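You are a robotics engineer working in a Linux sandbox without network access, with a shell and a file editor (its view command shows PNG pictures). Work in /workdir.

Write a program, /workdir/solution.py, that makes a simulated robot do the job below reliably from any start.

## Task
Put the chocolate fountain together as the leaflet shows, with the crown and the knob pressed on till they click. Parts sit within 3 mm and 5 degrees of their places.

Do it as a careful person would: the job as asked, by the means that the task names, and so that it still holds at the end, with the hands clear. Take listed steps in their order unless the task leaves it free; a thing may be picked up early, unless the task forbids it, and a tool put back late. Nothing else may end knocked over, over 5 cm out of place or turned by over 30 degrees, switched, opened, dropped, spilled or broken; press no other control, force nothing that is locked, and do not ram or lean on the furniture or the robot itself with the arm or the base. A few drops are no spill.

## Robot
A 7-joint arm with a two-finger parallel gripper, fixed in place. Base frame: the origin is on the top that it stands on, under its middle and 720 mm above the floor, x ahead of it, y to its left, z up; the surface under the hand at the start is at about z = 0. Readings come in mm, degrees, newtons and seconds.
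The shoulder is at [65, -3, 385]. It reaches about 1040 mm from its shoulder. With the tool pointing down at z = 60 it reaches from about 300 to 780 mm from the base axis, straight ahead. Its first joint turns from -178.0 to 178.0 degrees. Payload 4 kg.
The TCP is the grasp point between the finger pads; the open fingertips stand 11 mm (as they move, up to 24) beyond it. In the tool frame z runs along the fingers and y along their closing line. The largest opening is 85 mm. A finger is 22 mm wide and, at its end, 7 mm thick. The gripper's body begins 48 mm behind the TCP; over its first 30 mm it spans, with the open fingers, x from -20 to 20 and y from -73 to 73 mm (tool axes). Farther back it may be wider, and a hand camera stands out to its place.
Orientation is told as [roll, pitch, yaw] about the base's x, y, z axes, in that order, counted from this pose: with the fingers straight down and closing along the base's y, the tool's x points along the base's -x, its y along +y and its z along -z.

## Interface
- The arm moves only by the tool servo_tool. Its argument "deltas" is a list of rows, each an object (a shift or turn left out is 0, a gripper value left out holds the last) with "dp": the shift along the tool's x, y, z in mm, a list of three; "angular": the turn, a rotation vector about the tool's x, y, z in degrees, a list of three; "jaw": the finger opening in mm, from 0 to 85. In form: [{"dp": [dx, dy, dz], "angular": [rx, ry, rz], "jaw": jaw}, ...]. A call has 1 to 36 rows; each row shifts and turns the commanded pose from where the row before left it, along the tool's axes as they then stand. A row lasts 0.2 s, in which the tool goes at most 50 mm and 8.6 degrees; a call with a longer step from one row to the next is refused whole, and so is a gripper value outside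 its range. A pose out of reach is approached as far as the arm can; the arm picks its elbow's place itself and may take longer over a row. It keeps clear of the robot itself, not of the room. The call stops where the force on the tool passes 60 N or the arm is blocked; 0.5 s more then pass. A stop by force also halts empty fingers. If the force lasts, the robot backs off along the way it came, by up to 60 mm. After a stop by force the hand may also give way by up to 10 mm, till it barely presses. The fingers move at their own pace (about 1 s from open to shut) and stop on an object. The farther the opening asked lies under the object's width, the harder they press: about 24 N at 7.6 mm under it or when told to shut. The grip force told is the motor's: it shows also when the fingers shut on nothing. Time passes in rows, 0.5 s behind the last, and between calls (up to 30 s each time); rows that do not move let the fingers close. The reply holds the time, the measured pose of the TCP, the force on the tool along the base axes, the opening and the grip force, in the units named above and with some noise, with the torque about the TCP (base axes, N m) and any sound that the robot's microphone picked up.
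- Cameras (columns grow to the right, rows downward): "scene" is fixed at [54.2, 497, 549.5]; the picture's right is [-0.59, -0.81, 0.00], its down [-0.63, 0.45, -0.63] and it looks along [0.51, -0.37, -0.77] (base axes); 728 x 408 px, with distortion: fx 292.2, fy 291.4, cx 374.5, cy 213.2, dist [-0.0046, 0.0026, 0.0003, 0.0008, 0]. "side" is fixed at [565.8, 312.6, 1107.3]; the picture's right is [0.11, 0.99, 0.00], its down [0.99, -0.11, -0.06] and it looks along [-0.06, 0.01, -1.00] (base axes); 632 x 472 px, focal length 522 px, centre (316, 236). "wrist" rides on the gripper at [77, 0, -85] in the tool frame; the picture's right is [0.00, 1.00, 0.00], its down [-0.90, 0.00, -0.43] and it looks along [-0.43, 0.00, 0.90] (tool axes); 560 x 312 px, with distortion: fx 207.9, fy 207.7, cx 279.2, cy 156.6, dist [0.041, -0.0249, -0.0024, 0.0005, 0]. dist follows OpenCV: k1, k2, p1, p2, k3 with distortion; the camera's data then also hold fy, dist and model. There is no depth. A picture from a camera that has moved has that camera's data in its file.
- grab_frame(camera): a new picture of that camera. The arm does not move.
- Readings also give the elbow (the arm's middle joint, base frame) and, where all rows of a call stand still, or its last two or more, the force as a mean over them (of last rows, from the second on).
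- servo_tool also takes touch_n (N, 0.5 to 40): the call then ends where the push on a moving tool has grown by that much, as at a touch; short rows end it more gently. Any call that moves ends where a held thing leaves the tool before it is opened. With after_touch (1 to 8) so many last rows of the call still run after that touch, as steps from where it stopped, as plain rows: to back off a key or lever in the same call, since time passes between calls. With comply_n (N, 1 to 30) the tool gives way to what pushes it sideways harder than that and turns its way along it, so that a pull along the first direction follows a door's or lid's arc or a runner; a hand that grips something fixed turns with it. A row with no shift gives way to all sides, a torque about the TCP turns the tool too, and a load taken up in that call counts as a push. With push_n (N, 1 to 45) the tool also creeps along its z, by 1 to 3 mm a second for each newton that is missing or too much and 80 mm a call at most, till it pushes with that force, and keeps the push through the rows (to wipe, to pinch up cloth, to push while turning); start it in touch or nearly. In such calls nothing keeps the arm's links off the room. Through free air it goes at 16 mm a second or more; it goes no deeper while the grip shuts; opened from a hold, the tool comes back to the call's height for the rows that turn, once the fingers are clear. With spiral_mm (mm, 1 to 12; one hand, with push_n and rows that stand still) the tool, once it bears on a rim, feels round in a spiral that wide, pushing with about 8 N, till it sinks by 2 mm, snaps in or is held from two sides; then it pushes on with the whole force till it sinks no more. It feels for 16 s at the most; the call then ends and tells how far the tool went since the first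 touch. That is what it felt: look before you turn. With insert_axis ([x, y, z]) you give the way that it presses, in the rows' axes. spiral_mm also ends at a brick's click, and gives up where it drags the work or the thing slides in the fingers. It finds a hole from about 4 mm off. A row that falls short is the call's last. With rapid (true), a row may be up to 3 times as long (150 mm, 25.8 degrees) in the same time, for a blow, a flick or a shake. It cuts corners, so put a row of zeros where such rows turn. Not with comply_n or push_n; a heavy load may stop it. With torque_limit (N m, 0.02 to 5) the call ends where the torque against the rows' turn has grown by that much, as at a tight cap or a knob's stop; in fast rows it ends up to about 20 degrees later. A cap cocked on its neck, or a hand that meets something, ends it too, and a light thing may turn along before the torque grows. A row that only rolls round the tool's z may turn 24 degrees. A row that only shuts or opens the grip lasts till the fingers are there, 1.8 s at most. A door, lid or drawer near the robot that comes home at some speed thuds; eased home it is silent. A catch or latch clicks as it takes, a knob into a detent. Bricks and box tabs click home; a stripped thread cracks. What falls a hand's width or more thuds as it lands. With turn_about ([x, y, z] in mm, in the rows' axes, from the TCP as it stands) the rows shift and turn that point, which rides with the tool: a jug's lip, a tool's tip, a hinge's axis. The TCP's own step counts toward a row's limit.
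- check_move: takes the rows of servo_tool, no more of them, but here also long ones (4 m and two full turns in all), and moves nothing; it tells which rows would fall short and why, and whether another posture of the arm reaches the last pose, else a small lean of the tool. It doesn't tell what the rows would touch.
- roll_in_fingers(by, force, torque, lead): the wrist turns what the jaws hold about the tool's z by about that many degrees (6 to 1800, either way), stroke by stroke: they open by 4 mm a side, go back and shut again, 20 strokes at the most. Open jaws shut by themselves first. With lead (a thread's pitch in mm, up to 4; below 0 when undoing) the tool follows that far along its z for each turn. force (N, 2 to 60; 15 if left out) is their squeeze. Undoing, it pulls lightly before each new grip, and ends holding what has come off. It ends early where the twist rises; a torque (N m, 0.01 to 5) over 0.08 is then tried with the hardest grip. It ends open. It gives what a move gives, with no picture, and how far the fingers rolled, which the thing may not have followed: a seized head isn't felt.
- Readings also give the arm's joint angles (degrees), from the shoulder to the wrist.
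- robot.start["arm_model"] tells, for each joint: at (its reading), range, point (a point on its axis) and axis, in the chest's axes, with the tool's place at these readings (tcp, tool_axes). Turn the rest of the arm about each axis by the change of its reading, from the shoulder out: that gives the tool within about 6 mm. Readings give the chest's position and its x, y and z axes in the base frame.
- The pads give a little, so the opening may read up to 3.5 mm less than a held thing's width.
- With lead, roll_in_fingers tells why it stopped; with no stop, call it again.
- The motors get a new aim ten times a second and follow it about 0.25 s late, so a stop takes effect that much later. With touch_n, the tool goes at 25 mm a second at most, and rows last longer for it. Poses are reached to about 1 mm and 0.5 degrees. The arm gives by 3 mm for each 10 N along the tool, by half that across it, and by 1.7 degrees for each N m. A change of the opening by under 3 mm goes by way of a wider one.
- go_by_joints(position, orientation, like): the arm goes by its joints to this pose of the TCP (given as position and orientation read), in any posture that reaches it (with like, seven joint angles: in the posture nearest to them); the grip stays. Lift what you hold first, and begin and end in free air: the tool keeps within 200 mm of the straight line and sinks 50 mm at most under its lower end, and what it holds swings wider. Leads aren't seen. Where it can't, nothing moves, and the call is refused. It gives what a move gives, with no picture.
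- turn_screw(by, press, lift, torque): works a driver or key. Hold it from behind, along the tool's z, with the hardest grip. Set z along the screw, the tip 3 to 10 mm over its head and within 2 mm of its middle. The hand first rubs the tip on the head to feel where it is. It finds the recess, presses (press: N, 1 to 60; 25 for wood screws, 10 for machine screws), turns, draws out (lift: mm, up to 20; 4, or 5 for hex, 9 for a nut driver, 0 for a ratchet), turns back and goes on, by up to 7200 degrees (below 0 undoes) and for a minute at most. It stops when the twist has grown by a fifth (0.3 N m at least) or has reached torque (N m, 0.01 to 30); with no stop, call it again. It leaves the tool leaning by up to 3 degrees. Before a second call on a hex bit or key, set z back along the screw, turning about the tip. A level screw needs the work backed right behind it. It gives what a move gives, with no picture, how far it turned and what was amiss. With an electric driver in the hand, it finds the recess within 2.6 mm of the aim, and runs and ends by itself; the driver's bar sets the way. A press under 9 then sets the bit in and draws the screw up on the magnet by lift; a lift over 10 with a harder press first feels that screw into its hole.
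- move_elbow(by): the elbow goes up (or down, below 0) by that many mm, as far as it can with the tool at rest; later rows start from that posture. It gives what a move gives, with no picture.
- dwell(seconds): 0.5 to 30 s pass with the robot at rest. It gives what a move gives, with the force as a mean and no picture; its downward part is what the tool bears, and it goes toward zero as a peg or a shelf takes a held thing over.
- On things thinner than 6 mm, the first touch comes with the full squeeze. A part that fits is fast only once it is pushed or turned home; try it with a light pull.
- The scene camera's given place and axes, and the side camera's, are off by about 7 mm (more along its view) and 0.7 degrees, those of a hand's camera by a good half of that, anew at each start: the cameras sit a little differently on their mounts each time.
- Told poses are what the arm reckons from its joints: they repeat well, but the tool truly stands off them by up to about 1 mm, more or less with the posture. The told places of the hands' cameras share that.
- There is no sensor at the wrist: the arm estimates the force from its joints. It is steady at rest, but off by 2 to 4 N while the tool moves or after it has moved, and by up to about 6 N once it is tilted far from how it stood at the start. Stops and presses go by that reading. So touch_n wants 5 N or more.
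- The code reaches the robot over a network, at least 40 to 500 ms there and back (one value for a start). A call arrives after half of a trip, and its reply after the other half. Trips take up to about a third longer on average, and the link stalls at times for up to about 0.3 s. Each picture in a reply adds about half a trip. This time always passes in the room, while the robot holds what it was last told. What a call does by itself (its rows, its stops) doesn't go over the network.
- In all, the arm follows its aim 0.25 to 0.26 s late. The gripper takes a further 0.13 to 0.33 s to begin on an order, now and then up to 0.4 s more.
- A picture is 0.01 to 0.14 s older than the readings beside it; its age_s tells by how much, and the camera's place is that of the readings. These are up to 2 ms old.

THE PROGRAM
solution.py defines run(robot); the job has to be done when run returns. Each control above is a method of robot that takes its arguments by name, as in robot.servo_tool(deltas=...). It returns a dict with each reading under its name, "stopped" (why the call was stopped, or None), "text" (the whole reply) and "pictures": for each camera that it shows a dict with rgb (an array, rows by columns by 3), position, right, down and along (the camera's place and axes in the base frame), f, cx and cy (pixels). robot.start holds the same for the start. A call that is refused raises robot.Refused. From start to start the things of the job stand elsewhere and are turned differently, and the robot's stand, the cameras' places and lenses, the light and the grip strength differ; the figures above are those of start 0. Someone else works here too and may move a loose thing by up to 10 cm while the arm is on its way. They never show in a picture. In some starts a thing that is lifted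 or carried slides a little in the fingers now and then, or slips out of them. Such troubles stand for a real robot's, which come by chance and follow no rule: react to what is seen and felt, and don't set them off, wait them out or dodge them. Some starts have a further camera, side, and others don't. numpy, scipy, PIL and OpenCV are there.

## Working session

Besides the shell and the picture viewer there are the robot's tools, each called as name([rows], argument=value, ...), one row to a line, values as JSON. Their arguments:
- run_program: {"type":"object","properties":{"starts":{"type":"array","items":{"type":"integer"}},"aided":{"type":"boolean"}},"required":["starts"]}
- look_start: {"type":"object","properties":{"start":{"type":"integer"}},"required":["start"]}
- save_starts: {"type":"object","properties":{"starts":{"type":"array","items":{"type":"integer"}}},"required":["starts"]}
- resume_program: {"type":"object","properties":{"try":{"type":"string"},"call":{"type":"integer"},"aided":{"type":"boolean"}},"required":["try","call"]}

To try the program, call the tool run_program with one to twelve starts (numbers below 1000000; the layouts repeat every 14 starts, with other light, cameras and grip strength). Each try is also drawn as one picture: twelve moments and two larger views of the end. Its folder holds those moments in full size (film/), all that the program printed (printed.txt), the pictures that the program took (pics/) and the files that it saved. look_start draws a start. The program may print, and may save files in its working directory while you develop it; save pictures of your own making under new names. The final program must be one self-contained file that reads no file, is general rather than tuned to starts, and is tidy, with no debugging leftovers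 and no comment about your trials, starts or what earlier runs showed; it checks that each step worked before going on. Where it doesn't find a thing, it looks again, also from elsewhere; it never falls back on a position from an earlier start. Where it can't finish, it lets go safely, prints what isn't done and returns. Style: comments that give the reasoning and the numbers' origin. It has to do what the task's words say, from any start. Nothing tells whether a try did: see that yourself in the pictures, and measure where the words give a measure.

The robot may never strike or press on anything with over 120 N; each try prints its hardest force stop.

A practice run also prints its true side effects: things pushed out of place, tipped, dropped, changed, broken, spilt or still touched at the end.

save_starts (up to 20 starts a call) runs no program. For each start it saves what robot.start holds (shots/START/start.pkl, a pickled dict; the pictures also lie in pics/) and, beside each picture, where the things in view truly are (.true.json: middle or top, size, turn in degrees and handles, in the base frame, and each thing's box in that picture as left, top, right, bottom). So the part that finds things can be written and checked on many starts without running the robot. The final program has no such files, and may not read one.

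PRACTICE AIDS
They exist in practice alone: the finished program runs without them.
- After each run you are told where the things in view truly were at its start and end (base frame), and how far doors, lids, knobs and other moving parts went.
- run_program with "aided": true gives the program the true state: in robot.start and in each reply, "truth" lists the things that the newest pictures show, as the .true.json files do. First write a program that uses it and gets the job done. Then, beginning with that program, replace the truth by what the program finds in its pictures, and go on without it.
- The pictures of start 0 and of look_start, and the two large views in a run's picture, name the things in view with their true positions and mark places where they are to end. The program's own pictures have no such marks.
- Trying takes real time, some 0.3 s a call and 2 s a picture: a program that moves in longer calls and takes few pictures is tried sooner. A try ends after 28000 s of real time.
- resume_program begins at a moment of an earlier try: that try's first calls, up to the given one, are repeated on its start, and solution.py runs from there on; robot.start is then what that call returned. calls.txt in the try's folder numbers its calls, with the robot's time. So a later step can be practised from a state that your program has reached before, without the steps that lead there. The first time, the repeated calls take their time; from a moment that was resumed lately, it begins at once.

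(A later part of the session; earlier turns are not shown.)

run_program(starts=[35,38,40,41,42,43,44,45,46,47,48,49], aided=true)

```text
start 35: the program ran to its end; ended at 669 s after 394 calls; force stops 0; side effects: none; picture: runs/016_start35/film.png
truly, at the start (base frame, mm): chocolate fountain base middle [402.0, 346.0, 43.0], turned 120.0 degrees; fountain basin middle [360.0, 55.0, 27.0], turned 93.0 degrees; fountain auger middle [506.0, 40.0, 92.0], turned 93.0 degrees; fountain tower middle [509.0, -31.0, 92.0], turned 93.0 degrees; largest fountain tier middle [345.0, 575.0, 22.0], turned 91.0 degrees; large fountain tier middle [487.0, 705.0, 22.0], turned 91.0 degrees; small fountain tier middle [490.0, 567.0, 22.0], turned 91.0 degrees; smallest fountain tier middle [337.0, 715.0, 22.0], turned 91.0 degrees; fountain crown middle [503.0, 105.0, 21.0], turned 93.0 degrees; control knob middle [500.0, 172.0, 19.0], turned 93.0 degrees; blue drying board middle [405.0, 58.0, 12.0], turned 93.0 degrees
truly, at the end (base frame, mm): chocolate fountain base middle [402.0, 346.0, 43.0], turned 120.0 degrees; fountain basin middle [375.0, 330.0, 78.0], turned 161.0 degrees; fountain auger middle [374.0, 330.0, 155.0], turned 122.0 degrees; fountain tower middle [375.0, 330.0, 147.0], turned 143.0 degrees; largest fountain tier middle [376.0, 329.0, 113.0], turned 51.0 degrees; large fountain tier middle [375.0, 330.0, 141.0], turned 51.0 degrees; small fountain tier middle [375.0, 330.0, 169.0], turned 67.0 degrees; smallest fountain tier middle [375.0, 330.0, 197.0], turned 53.0 degrees; fountain crown middle [375.0, 330.0, 233.0], turned 122.0 degrees; control knob middle [471.0, 386.0, 40.0], turned 103.0 degrees; teal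 drying board middle [414.0, 636.0, 5.0], turned 91.0 degrees; leaflet middle [135.0, 481.0, 133.0], turned 87.0 degrees; blue drying board middle [405.0, 58.0, 12.0], turned 93.0 degrees
basin: the basin slipped out of the fingers
look_for basin 44
smallest tier: the smallest tier slipped out of the fingers
look_for smallest tier 246
smallest tier: the smallest tier is out of reach
smallest tier: the arm fell short of its goal
smallest tier: the arm fell short of its goal
look_for smallest tier 294
b-0 a0 t0 l1 l1 s27 s26 s27 s27 s28 s-0 s1 c1 k0 | calls 394 sim 669

start 38: the program ran to its end; ended at 472 s after 304 calls; force stops 0; side effects: none; picture: runs/016_start38/film.png
truly, at the start (base frame, mm): chocolate fountain base middle [442.0, 350.0, 43.0], turned 104.0 degrees; fountain basin middle [370.0, 54.0, 27.0], turned 91.0 degrees; fountain auger middle [515.0, 35.0, 92.0], turned 91.0 degrees; fountain tower middle [517.0, -36.0, 92.0], turned 91.0 degrees; largest fountain tier middle [343.0, 611.0, 22.0], turned 90.0 degrees; large fountain tier middle [489.0, 738.0, 22.0], turned 90.0 degrees; small fountain tier middle [488.0, 600.0, 22.0], turned 90.0 degrees; smallest fountain tier middle [339.0, 751.0, 22.0], turned 90.0 degrees; fountain crown middle [514.0, 100.0, 21.0], turned 91.0 degrees; control knob middle [513.0, 167.0, 19.0], turned 91.0 degrees; blue drying board middle [415.0, 55.0, 12.0], turned 91.0 degrees; leaflet middle [117.0, 465.0, 133.0], turned 100.0 degrees
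truly, at the end (base frame, mm): chocolate fountain base middle [442.0, 350.0, 43.0], turned 104.0 degrees; fountain basin middle [412.0, 342.0, 78.0], turned 135.0 degrees; fountain auger middle [412.0, 342.0, 155.0], turned 104.0 degrees; fountain tower middle [412.0, 343.0, 147.0], turned 131.0 degrees; largest fountain tier middle [412.0, 343.0, 113.0], turned -2.0 degrees; large fountain tier middle [412.0, 343.0, 141.0], turned 58.0 degrees; small fountain tier middle [412.0, 343.0, 169.0], turned 71.0 degrees; smallest fountain tier middle [412.0, 342.0, 197.0], turned 53.0 degrees; fountain crown middle [412.0, 343.0, 233.0], turned 89.0 degrees; control knob middle [520.0, 369.0, 40.0], turned 94.0 degrees; teal drying board middle [413.0, 671.0, 5.0], turned 90.0 degrees; blue drying board middle [415.0, 55.0, 12.0], turned 91.0 degrees; leaflet middle [117.0, 465.0, 133.0], turned 100.0 degrees
smallest tier: the smallest tier slipped out of the fingers
look_for smallest tier 184
smallest tier: the smallest tier slipped out of the fingers
look_for smallest tier 214
b0 a0 t0 l0 l0 s1 s1 c0 k-1 | calls 304 sim 472

start 40: the program ran to its end; ended at 1185 s after 699 calls; force stops 0; side effects: none; picture: runs/016_start40/film.png
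truly, at the start (base frame, mm): chocolate fountain base middle [438.0, 380.0, 43.0], turned 59.0 degrees; fountain basin middle [359.0, 48.0, 27.0], turned 92.0 degrees; fountain auger middle [505.0, 31.0, 92.0], turned 92.0 degrees; fountain tower middle [507.0, -40.0, 92.0], turned 92.0 degrees; largest fountain tier middle [344.0, 597.0, 22.0], turned 87.0 degrees; large fountain tier middle [494.0, 718.0, 22.0], turned 87.0 degrees; small fountain tier middle [488.0, 580.0, 22.0], turned 87.0 degrees; smallest fountain tier middle [345.0, 737.0, 22.0], turned 87.0 degrees; fountain crown middle [502.0, 95.0, 21.0], turned 92.0 degrees; control knob middle [500.0, 162.0, 19.0], turned 92.0 degrees; leaflet middle [126.0, 382.0, 133.0], turned 91.0 degrees
truly, at the end (base frame, mm): chocolate fountain base middle [438.0, 380.0, 43.0], turned 59.0 degrees; fountain basin middle [411.0, 396.0, 78.0], turned 101.0 degrees; fountain auger middle [411.0, 396.0, 155.0], turned 55.0 degrees; fountain tower middle [412.0, 396.0, 147.0], turned 155.0 degrees; largest fountain tier middle [411.0, 396.0, 113.0], turned 76.0 degrees; large fountain tier middle [412.0, 396.0, 141.0], turned 76.0 degrees; small fountain tier middle [412.0, 396.0, 169.0], turned 130.0 degrees; smallest fountain tier middle [412.0, 396.0, 197.0], turned 47.0 degrees; fountain crown middle [462.0, 301.0, 22.0], turned 142.0 degrees; control knob middle [500.0, 162.0, 19.0], turned 92.0 degrees; blue drying board middle [404.0, 49.0, 12.0], turned 92.0 degrees; leaflet middle [140.0, 397.0, 133.0], turned 104.0 degrees
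crown: the crown slipped out of the fingers
look_for crown 216
look_for crown 251
look_for crown 286
look_for crown 321
look_for crown 356
look_for crown 391
look_for crown 426
crown: the crown could not be gripped
look_for crown 460
look_for crown 495
look_for crown 530
look_for crown 565
look_for crown 600
look_for crown 627
look_for crown 662
crown: the crown could not be gripped
crown: the arm fell short of its goal
crown: the arm fell short of its goal
crown: the arm fell short of its goal
crown: the arm fell short of its goal
crown: the arm fell short of its goal
Giving up: the crown could not be fitted. Not fitted: crown, knob
b0 a-1 t1 l-0 l1 s1 s0 | calls 699 sim 1185

start 41: the program ran to its end; ended at 427 s after 267 calls; force stops 0; side effects: none; picture: runs/016_start41/film.png
truly, at the start (base frame, mm): chocolate fountain base middle [384.0, 335.0, 43.0], turned 87.0 degrees; fountain basin middle [361.0, 36.0, 27.0], turned 97.0 degrees; fountain auger middle [507.0, 32.0, 92.0], turned 97.0 degrees; fountain tower middle [516.0, -38.0, 92.0], turned 97.0 degrees; largest fountain tier middle [330.0, 600.0, 22.0], turned 94.0 degrees; large fountain tier middle [467.0, 736.0, 22.0], turned 94.0 degrees; small fountain tier middle [476.0, 599.0, 22.0], turned 94.0 degrees; smallest fountain tier middle [316.0, 739.0, 22.0], turned 94.0 degrees; fountain crown middle [499.0, 97.0, 21.0], turned 97.0 degrees; control knob middle [490.0, 163.0, 19.0], turned 97.0 degrees; blue drying board middle [405.0, 42.0, 12.0], turned 97.0 degrees
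truly, at the end (base frame, mm): chocolate fountain base middle [384.0, 335.0, 43.0], turned 87.0 degrees; fountain basin middle [353.0, 337.0, 78.0], turned 127.0 degrees; fountain auger middle [353.0, 337.0, 155.0], turned 86.0 degrees; fountain tower middle [353.0, 338.0, 147.0], turned 153.0 degrees; largest fountain tier middle [353.0, 337.0, 113.0], turned 58.0 degrees; large fountain tier middle [353.0, 338.0, 141.0], turned 123.0 degrees; small fountain tier middle [353.0, 338.0, 169.0], turned 64.0 degrees; smallest fountain tier middle [353.0, 338.0, 197.0], turned -7.0 degrees; fountain crown middle [353.0, 338.0, 233.0], turned 66.0 degrees; control knob middle [464.0, 331.0, 40.0], turned 76.0 degrees; leaflet middle [128.0, 437.0, 133.0], turned 92.0 degrees; blue drying board middle [405.0, 42.0, 12.0], turned 97.0 degrees; teal drying board middle [396.0, 664.0, 5.0], turned 94.0 degrees
large tier: the large tier slipped out of the fingers
look_for large tier 137
b-1 a0 (slid 5) t-0 l1 l-0 s0 s0 c1 k-0 | calls 267 sim 426

start 42: the program ran to its end; ended at 534 s after 281 calls; force stops 0; side effects: none; picture: runs/016_start42/film.png
truly, at the start (base frame, mm): chocolate fountain base middle [380.0, 332.0, 43.0], turned 81.0 degrees; fountain basin middle [370.0, 55.0, 27.0], turned 90.0 degrees; fountain auger middle [515.0, 33.0, 92.0], turned 90.0 degrees; fountain tower middle [515.0, -38.0, 92.0], turned 90.0 degrees; largest fountain tier middle [345.0, 573.0, 22.0], turned 97.0 degrees; large fountain tier middle [474.0, 718.0, 22.0], turned 97.0 degrees; small fountain tier middle [491.0, 581.0, 22.0], turned 97.0 degrees; smallest fountain tier middle [324.0, 712.0, 22.0], turned 97.0 degrees; fountain crown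 middle [515.0, 98.0, 21.0], turned 90.0 degrees; control knob middle [515.0, 165.0, 19.0], turned 90.0 degrees; leaflet middle [106.0, 423.0, 133.0], turned 88.0 degrees
truly, at the end (base frame, mm): chocolate fountain base middle [380.0, 332.0, 43.0], turned 81.0 degrees; fountain basin middle [349.0, 336.0, 78.0], turned 117.0 degrees; fountain auger middle [349.0, 337.0, 155.0], turned 82.0 degrees; fountain tower middle [350.0, 336.0, 147.0], turned 140.0 degrees; largest fountain tier middle [350.0, 336.0, 113.0], turned 32.0 degrees; large fountain tier middle [349.0, 336.0, 141.0], turned 123.0 degrees; small fountain tier middle [350.0, 336.0, 169.0], turned 76.0 degrees; smallest fountain tier middle [350.0, 336.0, 197.0], turned 5.0 degrees; fountain crown middle [516.0, 97.0, 21.0], turned 89.0 degrees; control knob middle [515.0, 165.0, 19.0], turned 90.0 degrees; leaflet middle [106.0, 423.0, 133.0], turned 88.0 degrees; blue drying board middle [415.0, 55.0, 12.0], turned 90.0 degrees; teal drying board middle [408.0, 641.0, 5.0], turned 97.0 degrees
largest tier: the largest tier slipped out of the fingers
look_for largest tier 114
largest tier: the largest tier slipped out of the fingers
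look_for largest tier 144
crown: the arm fell short of its goal
crown: the arm fell short of its goal
crown: the arm fell short of its goal
crown: the arm fell short of its goal
crown: the arm fell short of its goal
crown: the arm fell short of its goal
crown: the arm fell short of its goal
crown: the arm fell short of its goal
Giving up: the crown could not be fitted. Not fitted: crown, knob
b-0 a-0 t0 l1 l1 s0 (slid 7) s1 | calls 281 sim 534

start 43: the program ran to its end; ended at 542 s after 272 calls; force stops 0; side effects: none; picture: runs/016_start43/film.png
truly, at the start (base frame, mm): chocolate fountain base middle [410.0, 362.0, 43.0], turned 60.0 degrees; fountain basin middle [369.0, 46.0, 27.0], turned 93.0 degrees; fountain auger middle [515.0, 31.0, 92.0], turned 93.0 degrees; fountain tower middle [519.0, -40.0, 92.0], turned 93.0 degrees; largest fountain tier middle [345.0, 601.0, 22.0], turned 87.0 degrees; large fountain tier middle [496.0, 722.0, 22.0], turned 87.0 degrees; small fountain tier middle [489.0, 584.0, 22.0], turned 87.0 degrees; smallest fountain tier middle [347.0, 741.0, 22.0], turned 87.0 degrees; fountain crown middle [512.0, 96.0, 21.0], turned 93.0 degrees; control knob middle [509.0, 163.0, 19.0], turned 93.0 degrees; blue drying board middle [414.0, 48.0, 12.0], turned 93.0 degrees
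truly, at the end (base frame, mm): chocolate fountain base middle [410.0, 362.0, 43.0], turned 60.0 degrees; fountain basin middle [383.0, 377.0, 78.0], turned 101.0 degrees; fountain auger middle [382.0, 378.0, 155.0], turned 55.0 degrees; fountain tower middle [384.0, 377.0, 147.0], turned 154.0 degrees; largest fountain tier middle [384.0, 377.0, 113.0], turned 77.0 degrees; large fountain tier middle [383.0, 377.0, 141.0], turned 73.0 degrees; small fountain tier middle [384.0, 377.0, 169.0], turned 105.0 degrees; smallest fountain tier middle [384.0, 377.0, 197.0], turned 45.0 degrees; fountain crown middle [384.0, 377.0, 233.0], turned 98.0 degrees; control knob middle [479.0, 322.0, 40.0], turned 43.0 degrees; blue drying board middle [414.0, 48.0, 12.0], turned 93.0 degrees; leaflet middle [137.0, 477.0, 133.0], turned 94.0 degrees; teal drying board middle [418.0, 658.0, 5.0], turned 87.0 degrees
largest tier: the largest tier slipped out of the fingers
look_for largest tier 111
b0 a0 t1 l29 l1 l1 s1 s2 c2 k-1 | calls 272 sim 542

start 44: the program ran to its end; ended at 535 s after 290 calls; force stops 0; side effects: none; picture: runs/016_start44/film.png
truly, at the start (base frame, mm): chocolate fountain base middle [420.0, 346.0, 43.0], turned 71.0 degrees; fountain basin middle [369.0, 53.0, 27.0], turned 93.0 degrees; fountain auger middle [514.0, 38.0, 92.0], turned 93.0 degrees; fountain tower middle [518.0, -32.0, 92.0], turned 93.0 degrees; largest fountain tier middle [327.0, 602.0, 22.0], turned 84.0 degrees; large fountain tier middle [484.0, 714.0, 22.0], turned 84.0 degrees; small fountain tier middle [470.0, 577.0, 22.0], turned 84.0 degrees; smallest fountain tier middle [336.0, 741.0, 22.0], turned 84.0 degrees; fountain crown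 middle [511.0, 103.0, 21.0], turned 93.0 degrees; control knob middle [508.0, 170.0, 19.0], turned 93.0 degrees; blue drying board middle [413.0, 56.0, 12.0], turned 93.0 degrees
truly, at the end (base frame, mm): chocolate fountain base middle [420.0, 346.0, 43.0], turned 71.0 degrees; fountain basin middle [390.0, 357.0, 78.0], turned 111.0 degrees; fountain auger middle [390.0, 357.0, 155.0], turned 67.0 degrees; fountain tower middle [390.0, 358.0, 147.0], turned 144.0 degrees; largest fountain tier middle [390.0, 358.0, 113.0], turned -15.0 degrees; large fountain tier middle [390.0, 358.0, 141.0], turned 84.0 degrees; small fountain tier middle [390.0, 358.0, 169.0], turned 108.0 degrees; smallest fountain tier middle [390.0, 358.0, 197.0], turned 47.0 degrees; fountain crown middle [390.0, 358.0, 233.0], turned 178.0 degrees; control knob middle [509.0, 171.0, 19.0], turned 95.0 degrees; blue drying board middle [413.0, 56.0, 12.0], turned 93.0 degrees; leaflet middle [108.0, 450.0, 133.0], turned 88.0 degrees; teal drying board middle [403.0, 654.0, 5.0], turned 84.0 degrees
smallest tier: the smallest tier slipped out of the fingers
look_for smallest tier 184
look_for crown 226
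knob: the arm fell short of its goal
knob: the arm fell short of its goal
knob: the arm fell short of its goal
knob: the arm fell short of its goal
knob: the arm fell short of its goal
knob: the arm fell short of its goal
knob: the arm fell short of its goal
knob: the arm fell short of its goal
Giving up: the knob could not be fitted. Not fitted: knob
b-1 a0 t0 l-0 l-0 s0 s0 c0 | calls 290 sim 535

start 45: the program ran to its end; ended at 390 s after 242 calls; force stops 0; side effects: none; picture: runs/016_start45/film.png
truly, at the start (base frame, mm): chocolate fountain base middle [421.0, 366.0, 43.0], turned 86.0 degrees; fountain basin middle [366.0, 46.0, 27.0], turned 99.0 degrees; fountain auger middle [513.0, 46.0, 92.0], turned 99.0 degrees; fountain tower middle [523.0, -25.0, 92.0], turned 99.0 degrees; largest fountain tier middle [339.0, 602.0, 22.0], turned 90.0 degrees; large fountain tier middle [484.0, 730.0, 22.0], turned 90.0 degrees; small fountain tier middle [484.0, 592.0, 22.0], turned 90.0 degrees; smallest fountain tier middle [334.0, 742.0, 22.0], turned 90.0 degrees; fountain crown middle [503.0, 110.0, 21.0], turned 99.0 degrees; control knob middle [493.0, 176.0, 19.0], turned 99.0 degrees; leaflet middle [99.0, 402.0, 133.0], turned 99.0 degrees
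truly, at the end (base frame, mm): chocolate fountain base middle [421.0, 366.0, 43.0], turned 86.0 degrees; fountain basin middle [389.0, 369.0, 78.0], turned 129.0 degrees; fountain auger middle [389.0, 369.0, 155.0], turned 84.0 degrees; fountain tower middle [390.0, 369.0, 147.0], turned 151.0 degrees; largest fountain tier middle [390.0, 369.0, 113.0], turned -5.0 degrees; large fountain tier middle [390.0, 369.0, 141.0], turned 72.0 degrees; small fountain tier middle [390.0, 369.0, 169.0], turned 86.0 degrees; smallest fountain tier middle [389.0, 369.0, 197.0], turned 36.0 degrees; fountain crown middle [390.0, 369.0, 233.0], turned 97.0 degrees; control knob middle [501.0, 360.0, 40.0], turned 79.0 degrees; teal drying board middle [409.0, 662.0, 5.0], turned 90.0 degrees; blue drying board middle [410.0, 53.0, 12.0], turned 99.0 degrees; leaflet middle [99.0, 402.0, 133.0], turned 99.0 degrees
b-0 a0 t0 l1 l2 s1 s1 c1 k-0 | calls 242 sim 390

start 46: the program ran to its end; ended at 412 s after 241 calls; force stops 0; side effects: none; picture: runs/016_start46/film.png
truly, at the start (base frame, mm): chocolate fountain base middle [412.0, 363.0, 43.0], turned 61.0 degrees; fountain basin middle [361.0, 41.0, 27.0], turned 96.0 degrees; fountain auger middle [507.0, 34.0, 92.0], turned 96.0 degrees; fountain tower middle [515.0, -36.0, 92.0], turned 96.0 degrees; largest fountain tier middle [336.0, 582.0, 22.0], turned 88.0 degrees; large fountain tier middle [485.0, 705.0, 22.0], turned 88.0 degrees; small fountain tier middle [481.0, 567.0, 22.0], turned 88.0 degrees; smallest fountain tier middle [336.0, 722.0, 22.0], turned 88.0 degrees; fountain crown middle [501.0, 99.0, 21.0], turned 96.0 degrees; control knob middle [494.0, 166.0, 19.0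], turned 96.0 degrees; leaflet middle [107.0, 408.0, 133.0], turned 88.0 degrees; teal drying board middle [408.0, 640.0, 5.0], turned 88.0 degrees
truly, at the end (base frame, mm): chocolate fountain base middle [412.0, 363.0, 43.0], turned 60.0 degrees; fountain basin middle [385.0, 379.0, 78.0], turned 106.0 degrees; fountain auger middle [384.0, 379.0, 155.0], turned 57.0 degrees; fountain tower middle [384.0, 379.0, 147.0], turned 145.0 degrees; largest fountain tier middle [384.0, 379.0, 113.0], turned -13.0 degrees; large fountain tier middle [384.0, 379.0, 141.0], turned 77.0 degrees; small fountain tier middle [384.0, 379.0, 169.0], turned 125.0 degrees; smallest fountain tier middle [384.0, 379.0, 197.0], turned 35.0 degrees; fountain crown middle [384.0, 379.0, 233.0], turned 105.0 degrees; control knob middle [482.0, 324.0, 40.0], turned 46.0 degrees; blue drying board middle [406.0, 46.0, 12.0], turned 96.0 degrees; leaflet middle [107.0, 408.0, 133.0], turned 88.0 degrees; teal drying board middle [408.0, 640.0, 5.0], turned 88.0 degrees
b-0 a0 t-0 l-1 l0 s-0 s0 c0 k-1 | calls 241 sim 412

start 47: the program ran to its end; ended at 538 s after 315 calls; force stops 0; side effects: none; picture: runs/016_start47/film.png
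truly, at the start (base frame, mm): chocolate fountain base middle [382.0, 399.0, 43.0], turned 70.0 degrees; fountain basin middle [370.0, 55.0, 27.0], turned 90.0 degrees; fountain auger middle [515.0, 33.0, 92.0], turned 90.0 degrees; fountain tower middle [515.0, -38.0, 92.0], turned 90.0 degrees; largest fountain tier middle [319.0, 602.0, 22.0], turned 90.0 degrees; large fountain tier middle [465.0, 730.0, 22.0], turned 90.0 degrees; small fountain tier middle [464.0, 592.0, 22.0], turned 90.0 degrees; smallest fountain tier middle [315.0, 742.0, 22.0], turned 90.0 degrees; fountain crown middle [515.0, 98.0, 21.0], turned 90.0 degrees; control knob middle [515.0, 165.0, 19.0], turned 90.0 degrees; blue drying board middle [415.0, 55.0, 12.0], turned 90.0 degrees
truly, at the end (base frame, mm): chocolate fountain base middle [382.0, 399.0, 43.0], turned 70.0 degrees; fountain basin middle [351.0, 409.0, 78.0], turned 108.0 degrees; fountain auger middle [351.0, 409.0, 155.0], turned 70.0 degrees; fountain tower middle [351.0, 410.0, 147.0], turned 148.0 degrees; largest fountain tier middle [351.0, 410.0, 113.0], turned 78.0 degrees; large fountain tier middle [351.0, 409.0, 141.0], turned 85.0 degrees; small fountain tier middle [351.0, 410.0, 169.0], turned 135.0 degrees; smallest fountain tier middle [351.0, 410.0, 197.0], turned 20.0 degrees; fountain crown middle [351.0, 410.0, 233.0], turned 99.0 degrees; control knob middle [457.0, 371.0, 40.0], turned 51.0 degrees; teal drying board middle [390.0, 662.0, 5.0], turned 90.0 degrees; leaflet middle [90.0, 364.0, 133.0], turned 91.0 degrees; blue drying board middle [415.0, 55.0, 12.0], turned 90.0 degrees
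auger: the auger slipped out of the fingers
look_for auger 67
largest tier: the largest tier slipped out of the fingers
look_for largest tier 154
b1 a9 a-0 t1 l1 l1 s29 s1 s1 c1 k-0 | calls 315 sim 538

start 48: the program ran to its end; ended at 377 s after 235 calls; force stops 0; side effects: none; picture: runs/016_start48/film.png
truly, at the start (base frame, mm): chocolate fountain base middle [408.0, 402.0, 43.0], turned 76.0 degrees; fountain basin middle [366.0, 53.0, 27.0], turned 92.0 degrees; fountain auger middle [512.0, 36.0, 92.0], turned 92.0 degrees; fountain tower middle [514.0, -35.0, 92.0], turned 92.0 degrees; largest fountain tier middle [331.0, 617.0, 22.0], turned 87.0 degrees; large fountain tier middle [482.0, 738.0, 22.0], turned 87.0 degrees; small fountain tier middle [476.0, 601.0, 22.0], turned 87.0 degrees; smallest fountain tier middle [333.0, 757.0, 22.0], turned 87.0 degrees; fountain crown middle [510.0, 101.0, 21.0], turned 92.0 degrees; control knob middle [508.0, 168.0, 19.0], turned 92.0 degrees; blue drying board middle [411.0, 55.0, 12.0], turned 92.0 degrees
truly, at the end (base frame, mm): chocolate fountain base middle [408.0, 402.0, 43.0], turned 76.0 degrees; fountain basin middle [377.0, 410.0, 78.0], turned 112.0 degrees; fountain auger middle [377.0, 410.0, 155.0], turned 73.0 degrees; fountain tower middle [377.0, 410.0, 147.0], turned 141.0 degrees; largest fountain tier middle [377.0, 410.0, 113.0], turned -15.0 degrees; large fountain tier middle [377.0, 410.0, 141.0], turned 76.0 degrees; small fountain tier middle [377.0, 411.0, 169.0], turned 124.0 degrees; smallest fountain tier middle [377.0, 410.0, 197.0], turned 27.0 degrees; fountain crown middle [377.0, 410.0, 233.0], turned 100.0 degrees; control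 knob middle [485.0, 382.0, 40.0], turned 62.0 degrees; teal drying board middle [404.0, 674.0, 5.0], turned 87.0 degrees; leaflet middle [106.0, 443.0, 133.0], turned 96.0 degrees; blue drying board middle [411.0, 55.0, 12.0], turned 92.0 degrees
b-1 a0 t-0 l-1 l-0 s0 s0 c0 k-0 | calls 235 sim 377

start 49: the program ran to its end; ended at 449 s after 267 calls; force stops 0; side effects: none; picture: runs/016_start49/film.png
truly, at the start (base frame, mm): chocolate fountain base middle [402.0, 346.0, 43.0], turned 120.0 degrees; fountain basin middle [360.0, 55.0, 27.0], turned 93.0 degrees; fountain auger middle [506.0, 40.0, 92.0], turned 93.0 degrees; fountain tower middle [509.0, -31.0, 92.0], turned 93.0 degrees; largest fountain tier middle [345.0, 575.0, 22.0], turned 91.0 degrees; large fountain tier middle [487.0, 705.0, 22.0], turned 91.0 degrees; small fountain tier middle [490.0, 567.0, 22.0], turned 91.0 degrees; smallest fountain tier middle [337.0, 715.0, 22.0], turned 91.0 degrees; fountain crown middle [503.0, 105.0, 21.0], turned 93.0 degrees; control knob middle [500.0, 172.0, 19.0], turned 93.0 degrees; leaflet middle [135.0, 481.0, 133.0], turned 87.0 degrees; teal drying board middle [414.0, 636.0, 5.0], turned 91.0 degrees
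truly, at the end (base frame, mm): chocolate fountain base middle [402.0, 346.0, 43.0], turned 120.0 degrees; fountain basin middle [374.0, 329.0, 78.0], turned 162.0 degrees; fountain auger middle [374.0, 330.0, 155.0], turned 121.0 degrees; fountain tower middle [374.0, 330.0, 147.0], turned 142.0 degrees; largest fountain tier middle [374.0, 330.0, 113.0], turned 50.0 degrees; large fountain tier middle [374.0, 330.0, 141.0], turned 51.0 degrees; small fountain tier middle [374.0, 330.0, 169.0], turned 67.0 degrees; smallest fountain tier middle [373.0, 330.0, 197.0], turned 8.0 degrees; fountain crown middle [374.0, 330.0, 233.0], turned 121.0 degrees; control knob middle [471.0, 386.0, 40.0], turned 103.0 degrees; teal drying board middle [414.0, 636.0, 5.0], turned 91.0 degrees; leaflet middle [135.0, 481.0, 133.0], turned 87.0 degrees; blue drying board middle [405.0, 58.0, 12.0], turned 93.0 degrees
smallest tier: the smallest tier does not sit right
look_for smallest tier 198
b0 a0 t1 l1 l2 s1 s1 c1 k0 | calls 267 sim 449
```

```bash
cd /workdir; for s in 42 44; do n=$(grep -n 'TROUBLE the arm fell' runs/016_start$s/log.txt | head -1 | cut -d: -f1); sed -n "$((n-14)),$((n+14))p" runs/016_start$s/log.txt | grep -v ' fit ' | cut -c1-230; echo; done; grep -E 'step.*\] *$' runs/016_start42/log.txt | sed -E 's/.*(#[0-9]+).* p(\[[^]]*\]).*(\[[^]]*\]) *$/\1 \2 \3/' | tr '\n' ';' | cut -c1-3800
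```

```text
  #260 t487 step[-0.7 0.4 -37.7] {'pace': 10, 'touch': 10} p[507.6 92.8 46.4] err[0.1 0.4 -0.2] [-0.1 0.1 0.1] F[-0 2 1] w71.2  
  #261 t488 step[-0.1 -0.4 -11.8] {'pace': 5, 'touch': 10} p[507.9 92.1 35.3] err[0.4 -0.3 0.7] [-0.0 -0.4 -0.4] F[0 2 3] w71.2  
  #262 LOOK
  #263 grip 0 w52.8 g40.3 moved[0.0 -0.1 0.1] F[0 2 2]
  #264 t493 step[0.0 0.0 25.0] {'pace': 8} p[507.6 92.0 59.6] err[-0.3 0.0 -0.8] [-0.1 -0.0 -0.2] F[0 3 1] w52.8  
TAKEN crown az 40 [-12.8 0.0 25.4] tilt[40.7 0.2]
  #265 t496 step[0.0 0.0 277.4] {'pace': 32} p[508.0 92.7 337.9] err[0.4 0.7 0.9] [0.2 0.3 0.3] F[1 1 0] w52.8  [109 -30 100 130 7 7 36]
  #266 t501 step[-166.4 240.4 -0.9] {'pace': 32, 'jaw': None} p[363.0 301.4 337.3] err[21.4 -31.7 0.3] [-0.3 0.3 2.8] F[1 2 -0] w52.8  [175 -27 93 137 -88 -60 60]
TROUBLE the arm fell short of its goal
PUT_BACK
  #267 t504 step[145.8 -209.9 -0.3] {'pace': 32, 'jaw': None} p[508.5 91.1 336.8] err[-0.3 -0.4 -0.2] [0.5 -0.1 -0.0] F[-1 2 2] w52.8  [112 -60 76 131 -95 -40 142]
  #268 t515 step[0.3 0.4 -256.8] {'pace': 25, 'touch': 10} p[509.4 93.0 80.0] err[0.6 1.5 0.0] [0.0 -0.2 -0.1] F[0 1 2] w52.8  [120 -98 110 137 -34 -51 125]
  #269 t518 step[-0.6 -1.5 -60.0] {'pace': 5, 'touch': 7} p[508.6 91.7 35.4] err[-0.2 0.2 15.4] [-0.1 -0.1 -0.0] F[-0 3 2] w52.8 stopped in row 12: the force on the tool changed by as much  
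  #270 t519 step[0.0 0.0 2.5] {} p[508.3 91.8 37.7] err[-0.3 0.1 -0.2] [-0.1 0.6 0.1] F[0 3 2] w52.8  
  #271 grip 70.8 w70.4 g0.1 moved[0.1 -0.2 0.0] F[-0 3 2]
  #272 t522 step[0.1 -0.1 60.0] {'pace': 15} p[508.4 91.4 98.0] err[-0.1 -0.1 0.3] [-0.1 0.0 -0.1] F[0 2 1] w70.4  
INSPECT
  #273 t524 step[0.0 0.0 180.0] {'pace': 48} p[508.5 91.0 278.2] err[0.1 -0.4 0.2] [-0.1 0.0 -0.1] F[-0 2 1] w70.4  [115 -58 90 135 -78 -31 130]
  #274 t527 step[-133.6 241.4 -0.2] {'pace': 48, 'jaw': 85} p[390.3 304.2 278.6] err[15.4 -28.2 0.6] [1.6 -5.0 5.5] F[1 1 0] w85.2  [176 -53 94 104 -120 -77 81]
TROUBLE the arm fell short of its goal
INSPECT
  #275 t528 step[-15.4 28.2 -0.6] {'pace': 48, 'jaw': 85} p[390.6 303.5 278.9] err[15.7 -28.9 0.9] [1.7 -5.1 5.6] F[0 2 0] w85.2  
TROUBLE the arm fell short of its goal

  #269 t500 step[-2.2 1.6 -38.4] {'pace': 10, 'touch': 10} p[514.3 172.7 46.7] err[0.7 0.2 -0.4] [0.0 -0.1 0.0] F[-1 -2 0] w44.5  
  #270 t501 step[-0.7 -0.2 -11.6] {'pace': 5, 'touch': 10} p[513.1 172.7 35.6] err[-0.5 0.2 0.5] [0.0 -0.1 0.0] F[-1 -1 0] w44.5  
  #271 LOOK
  #272 grip 0 w25.6 g31.0 moved[0.2 0.1 0.3] F[-2 -1 -0]
  #273 t505 step[0.0 0.0 25.0] {'pace': 8} p[513.5 172.8 60.9] err[0.2 0.0 0.0] [0.0 0.0 0.0] F[0 -1 -0] w25.6  
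TAKEN knob az 20 [0.9 -0.0 28.6] tilt[-11.7 0.0]
  #274 t507 step[0.0 0.0 77.3] {'pace': 32} p[512.2 172.9 138.0] err[-1.3 0.1 -0.2] [0.0 0.0 0.0] F[-2 -2 -1] w25.6  
  #275 t510 step[-10.3 147.5 9.5] {'pace': 32, 'jaw': None} p[504.2 291.3 144.4] err[2.3 -29.1 -3.1] [0.3 0.0 8.0] F[-1 -3 -1] w25.6  [62 85 96 78 95 -109 -175]
TROUBLE the arm fell short of its goal
PUT_BACK
  #276 t512 step[9.6 -118.8 -6.2] {'pace': 32, 'jaw': None} p[514.1 172.2 139.2] err[0.3 -0.3 1.0] [-0.2 -0.2 -0.1] F[-1 -0 -0] w25.6  [57 81 90 86 108 -99 -131]
  #277 t515 step[-0.3 0.3 -57.9] {'pace': 25, 'touch': 10} p[514.4 172.8 80.4] err[0.6 0.3 -0.9] [0.2 -0.2 -0.1] F[-2 -2 -1] w25.6  
  #278 t519 step[-0.6 -0.3 -59.1] {'pace': 5, 'touch': 7} p[513.3 173.0 34.7] err[-0.5 0.5 13.4] [0.1 0.3 0.3] F[-2 -2 2] w25.6 stopped in row 13: the force on the tool changed by as much  
  #279 t520 step[0.0 0.0 2.5] {} p[513.2 172.9 36.8] err[-0.1 -0.1 -0.4] [0.0 0.0 0.0] F[-2 -2 0] w25.6  
  #280 grip 43.6 w43.6 g0.1 moved[0.0 0.1 -0.1] F[-2 -2 -0]
  #281 t523 step[0.1 -0.2 60.0] {'pace': 15} p[513.5 172.7 96.8] err[0.2 -0.1 0.1] [0.0 0.0 0.0] F[-1 0 -1] w43.6  
INSPECT
  #282 t525 step[0.0 0.0 181.2] {'pace': 48} p[513.5 173.5 278.1] err[0.0 0.8 0.1] [0.0 -0.1 -0.0] F[0 -2 -2] w43.6  [56 63 87 78 125 -102 -138]
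  #283 t527 step[-98.5 177.0 -0.1] {'pace': 48, 'jaw': 85} p[431.3 319.2 276.9] err[16.3 -31.3 -1.1] [-0.2 2.2 7.2] F[-1 -0 -1] w85.2  [77 79 115 88 102 -117 -175]
TROUBLE the arm fell short of its goal
INSPECT
  #284 t528 step[-16.3 31.3 1.1] {'pace': 48, 'jaw': 85} p[430.2 319.4 277.1] err[15.2 -31.1 -0.9] [-0.1 2.3 6.7] F[-2 -2 -1] w85.2  
TROUBLE the arm fell short of its goal

#7 [420.5 381.0 277.9] [56 29 14 94 -9 47 6];#9 [439.7 137.6 277.5] [23 21 5 106 -2 53 73];#13 [370.4 54.4 278.4] [47 13 44 122 -12 49 -71];#14 [371.6 54.3 102.5] [23 38 18 132 -44 16 -41];#16 [371.1 54.0 278.6] [48 13 46 122 -13 50 -69];#18 [370.8 54.0 102.9] [17 37 10 132 -27 13 32];#20 [370.4 54.2 278.4] [36 12 31 122 -8 48 14];#22 [371.5 54.4 103.1] [13 37 5 131 -14 12 109];#24 [370.8 54.5 277.9] [22 11 15 121 -4 48 100];#25 [373.5 332.1 277.5] [68 29 32 96 -17 59 -39];#26 [374.3 330.4 159.5] [63 40 25 104 -25 41 -33];#29 [373.8 331.1 278.2] [68 29 32 97 -18 59 -39];#30 [370.9 54.3 278.0] [40 12 36 122 -9 48 11];#32 [370.8 54.2 86.2] [16 40 9 132 -35 10 35];#40 [349.0 336.5 138.8] [63 40 21 108 -23 36 12];#51 [349.2 336.2 277.6] [69 27 28 99 -15 57 5];#52 [516.5 31.8 278.0] [30 31 41 96 -23 61 18];#62 [348.3 336.5 305.2] [78 27 43 97 -20 64 -38];#76 [514.5 -38.6 278.0] [21 31 40 96 -22 61 26];#85 [514.4 -37.9 414.5] [24 23 45 81 -16 82 20];#86 [349.1 337.1 413.1] [65 19 22 83 -7 79 7];#91 [349.9 336.5 248.5] [64 29 22 101 -13 52 13];#102 [350.7 564.1 277.2] [31 47 -22 81 -38 48 100];#103 [351.1 564.9 95.0] [29 67 -25 83 -42 33 118];#111 [348.8 565.3 278.5] [31 47 -22 82 -38 47 100];#112 [374.2 332.1 279.1] [73 30 39 97 -21 60 -36];#116 [443.4 522.3 276.9] [60 40 14 76 -18 48 24];#118 [344.7 570.6 276.9] [73 38 17 80 -16 44 12];#120 [246.2 619.8 278.9] [86 40 20 77 -13 46 -2];#123 [308.7 600.5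 129.7] [72 62 11 55 -10 64 -2];#125 [308.9 600.7 277.1] [71 54 10 45 -8 82 -3];#127 [386.1 555.8 109.8] [64 62 10 59 -10 59 6];#130 [386.7 556.1 278.2] [64 52 12 48 -9 80 5];#132 [349.4 564.5 94.3] [25 69 -34 83 -28 29 108];#139 [348.8 565.3 291.3] [26 48 -33 81 -27 45 91];#140 [348.6 405.4 292.5] [-3 34 -50 120 -49 16 104];#146 [461.6 385.5 277.9] [58 34 25 87 -20 54 28];#148 [370.5 447.6 278.0] [72 33 26 90 -19 51 16];#150 [280.8 509.7 277.9] [84 34 27 87 -17 52 2];#153 [311.7 566.9 108.4] [76 61 22 66 -23 58 8];#155 [312.1 566.6 278.7] [76 50 25 56 -19 78 4];#157 [390.6 521.6 107.5] [68 61 22 66 -22 58 17];#160 [390.7 521.1 279.0] [68 49 24 57 -19 78 13];#162 [356.4 536.2 95.1] [36 74 -14 55 -30 71 123];#169 [355.5 535.4 291.9] [35 57 -15 53 -30 85 112];#170 [348.6 327.3 290.3] [7 19 -21 134 -91 28 138];#173 [347.0 327.6 175.3] [30 40 8 140 -120 48 175];#185 [469.8 710.3 277.8] [80 56 44 69 -72 31 47];#186 [471.1 709.5 95.6] [74 70 29 71 -109 18 89];#193 [469.8 709.4 292.3] [80 55 43 69 -69 31 45];#194 [348.9 326.0 292.8] [51 19 35 135 -90 48 137];#209 [482.0 574.8 277.4] [65 40 8 92 -121 -10 105];#210 [484.2 573.3 96.7] [86 69 46 95 -139 22 95];#217 [483.5 574.1 290.4] [62 39 4 92 -119 -13 104];#218 [340.2 332.4 294.2] [74 16 0 135 -87 -35 42];#233 [327.5 701.2 277.6] [36 59 -44 67 0 35 57];#234 [328.1 701.6 96.9] [36 77 -44 68 4 20 66];#241 [327.3 700.5 293.5] [36 58 -45 66 2 37 55];#242 [340.8 333.1 293.5] [78 16 5 135 -88 -34 43];#257 [509.6 90.6 357.3] [105 -29 96 128 5 12 37];#258 [508.2 92.0 84.3] [139 -67 145 136 17 -37 56];#265 [508.0 92.7 337.9] [109 -30 100 130 7 7 36];#266 [363.0 301.4 337.3] [175 -27 93 137 -88 -60 60];#267 [508.5 91.1 336.8] [112 -60 76 131 -95 -40 142];#268 [509.4 93.0 80.0] [120 -98 110 137 -34 -51 125];#273 [508.5 91.0 278.2] [115 -58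 90 135 -78 -31 130];#274 [390.3 304.2 278.6] [176 -53 94 104 -120 -77 81];
```

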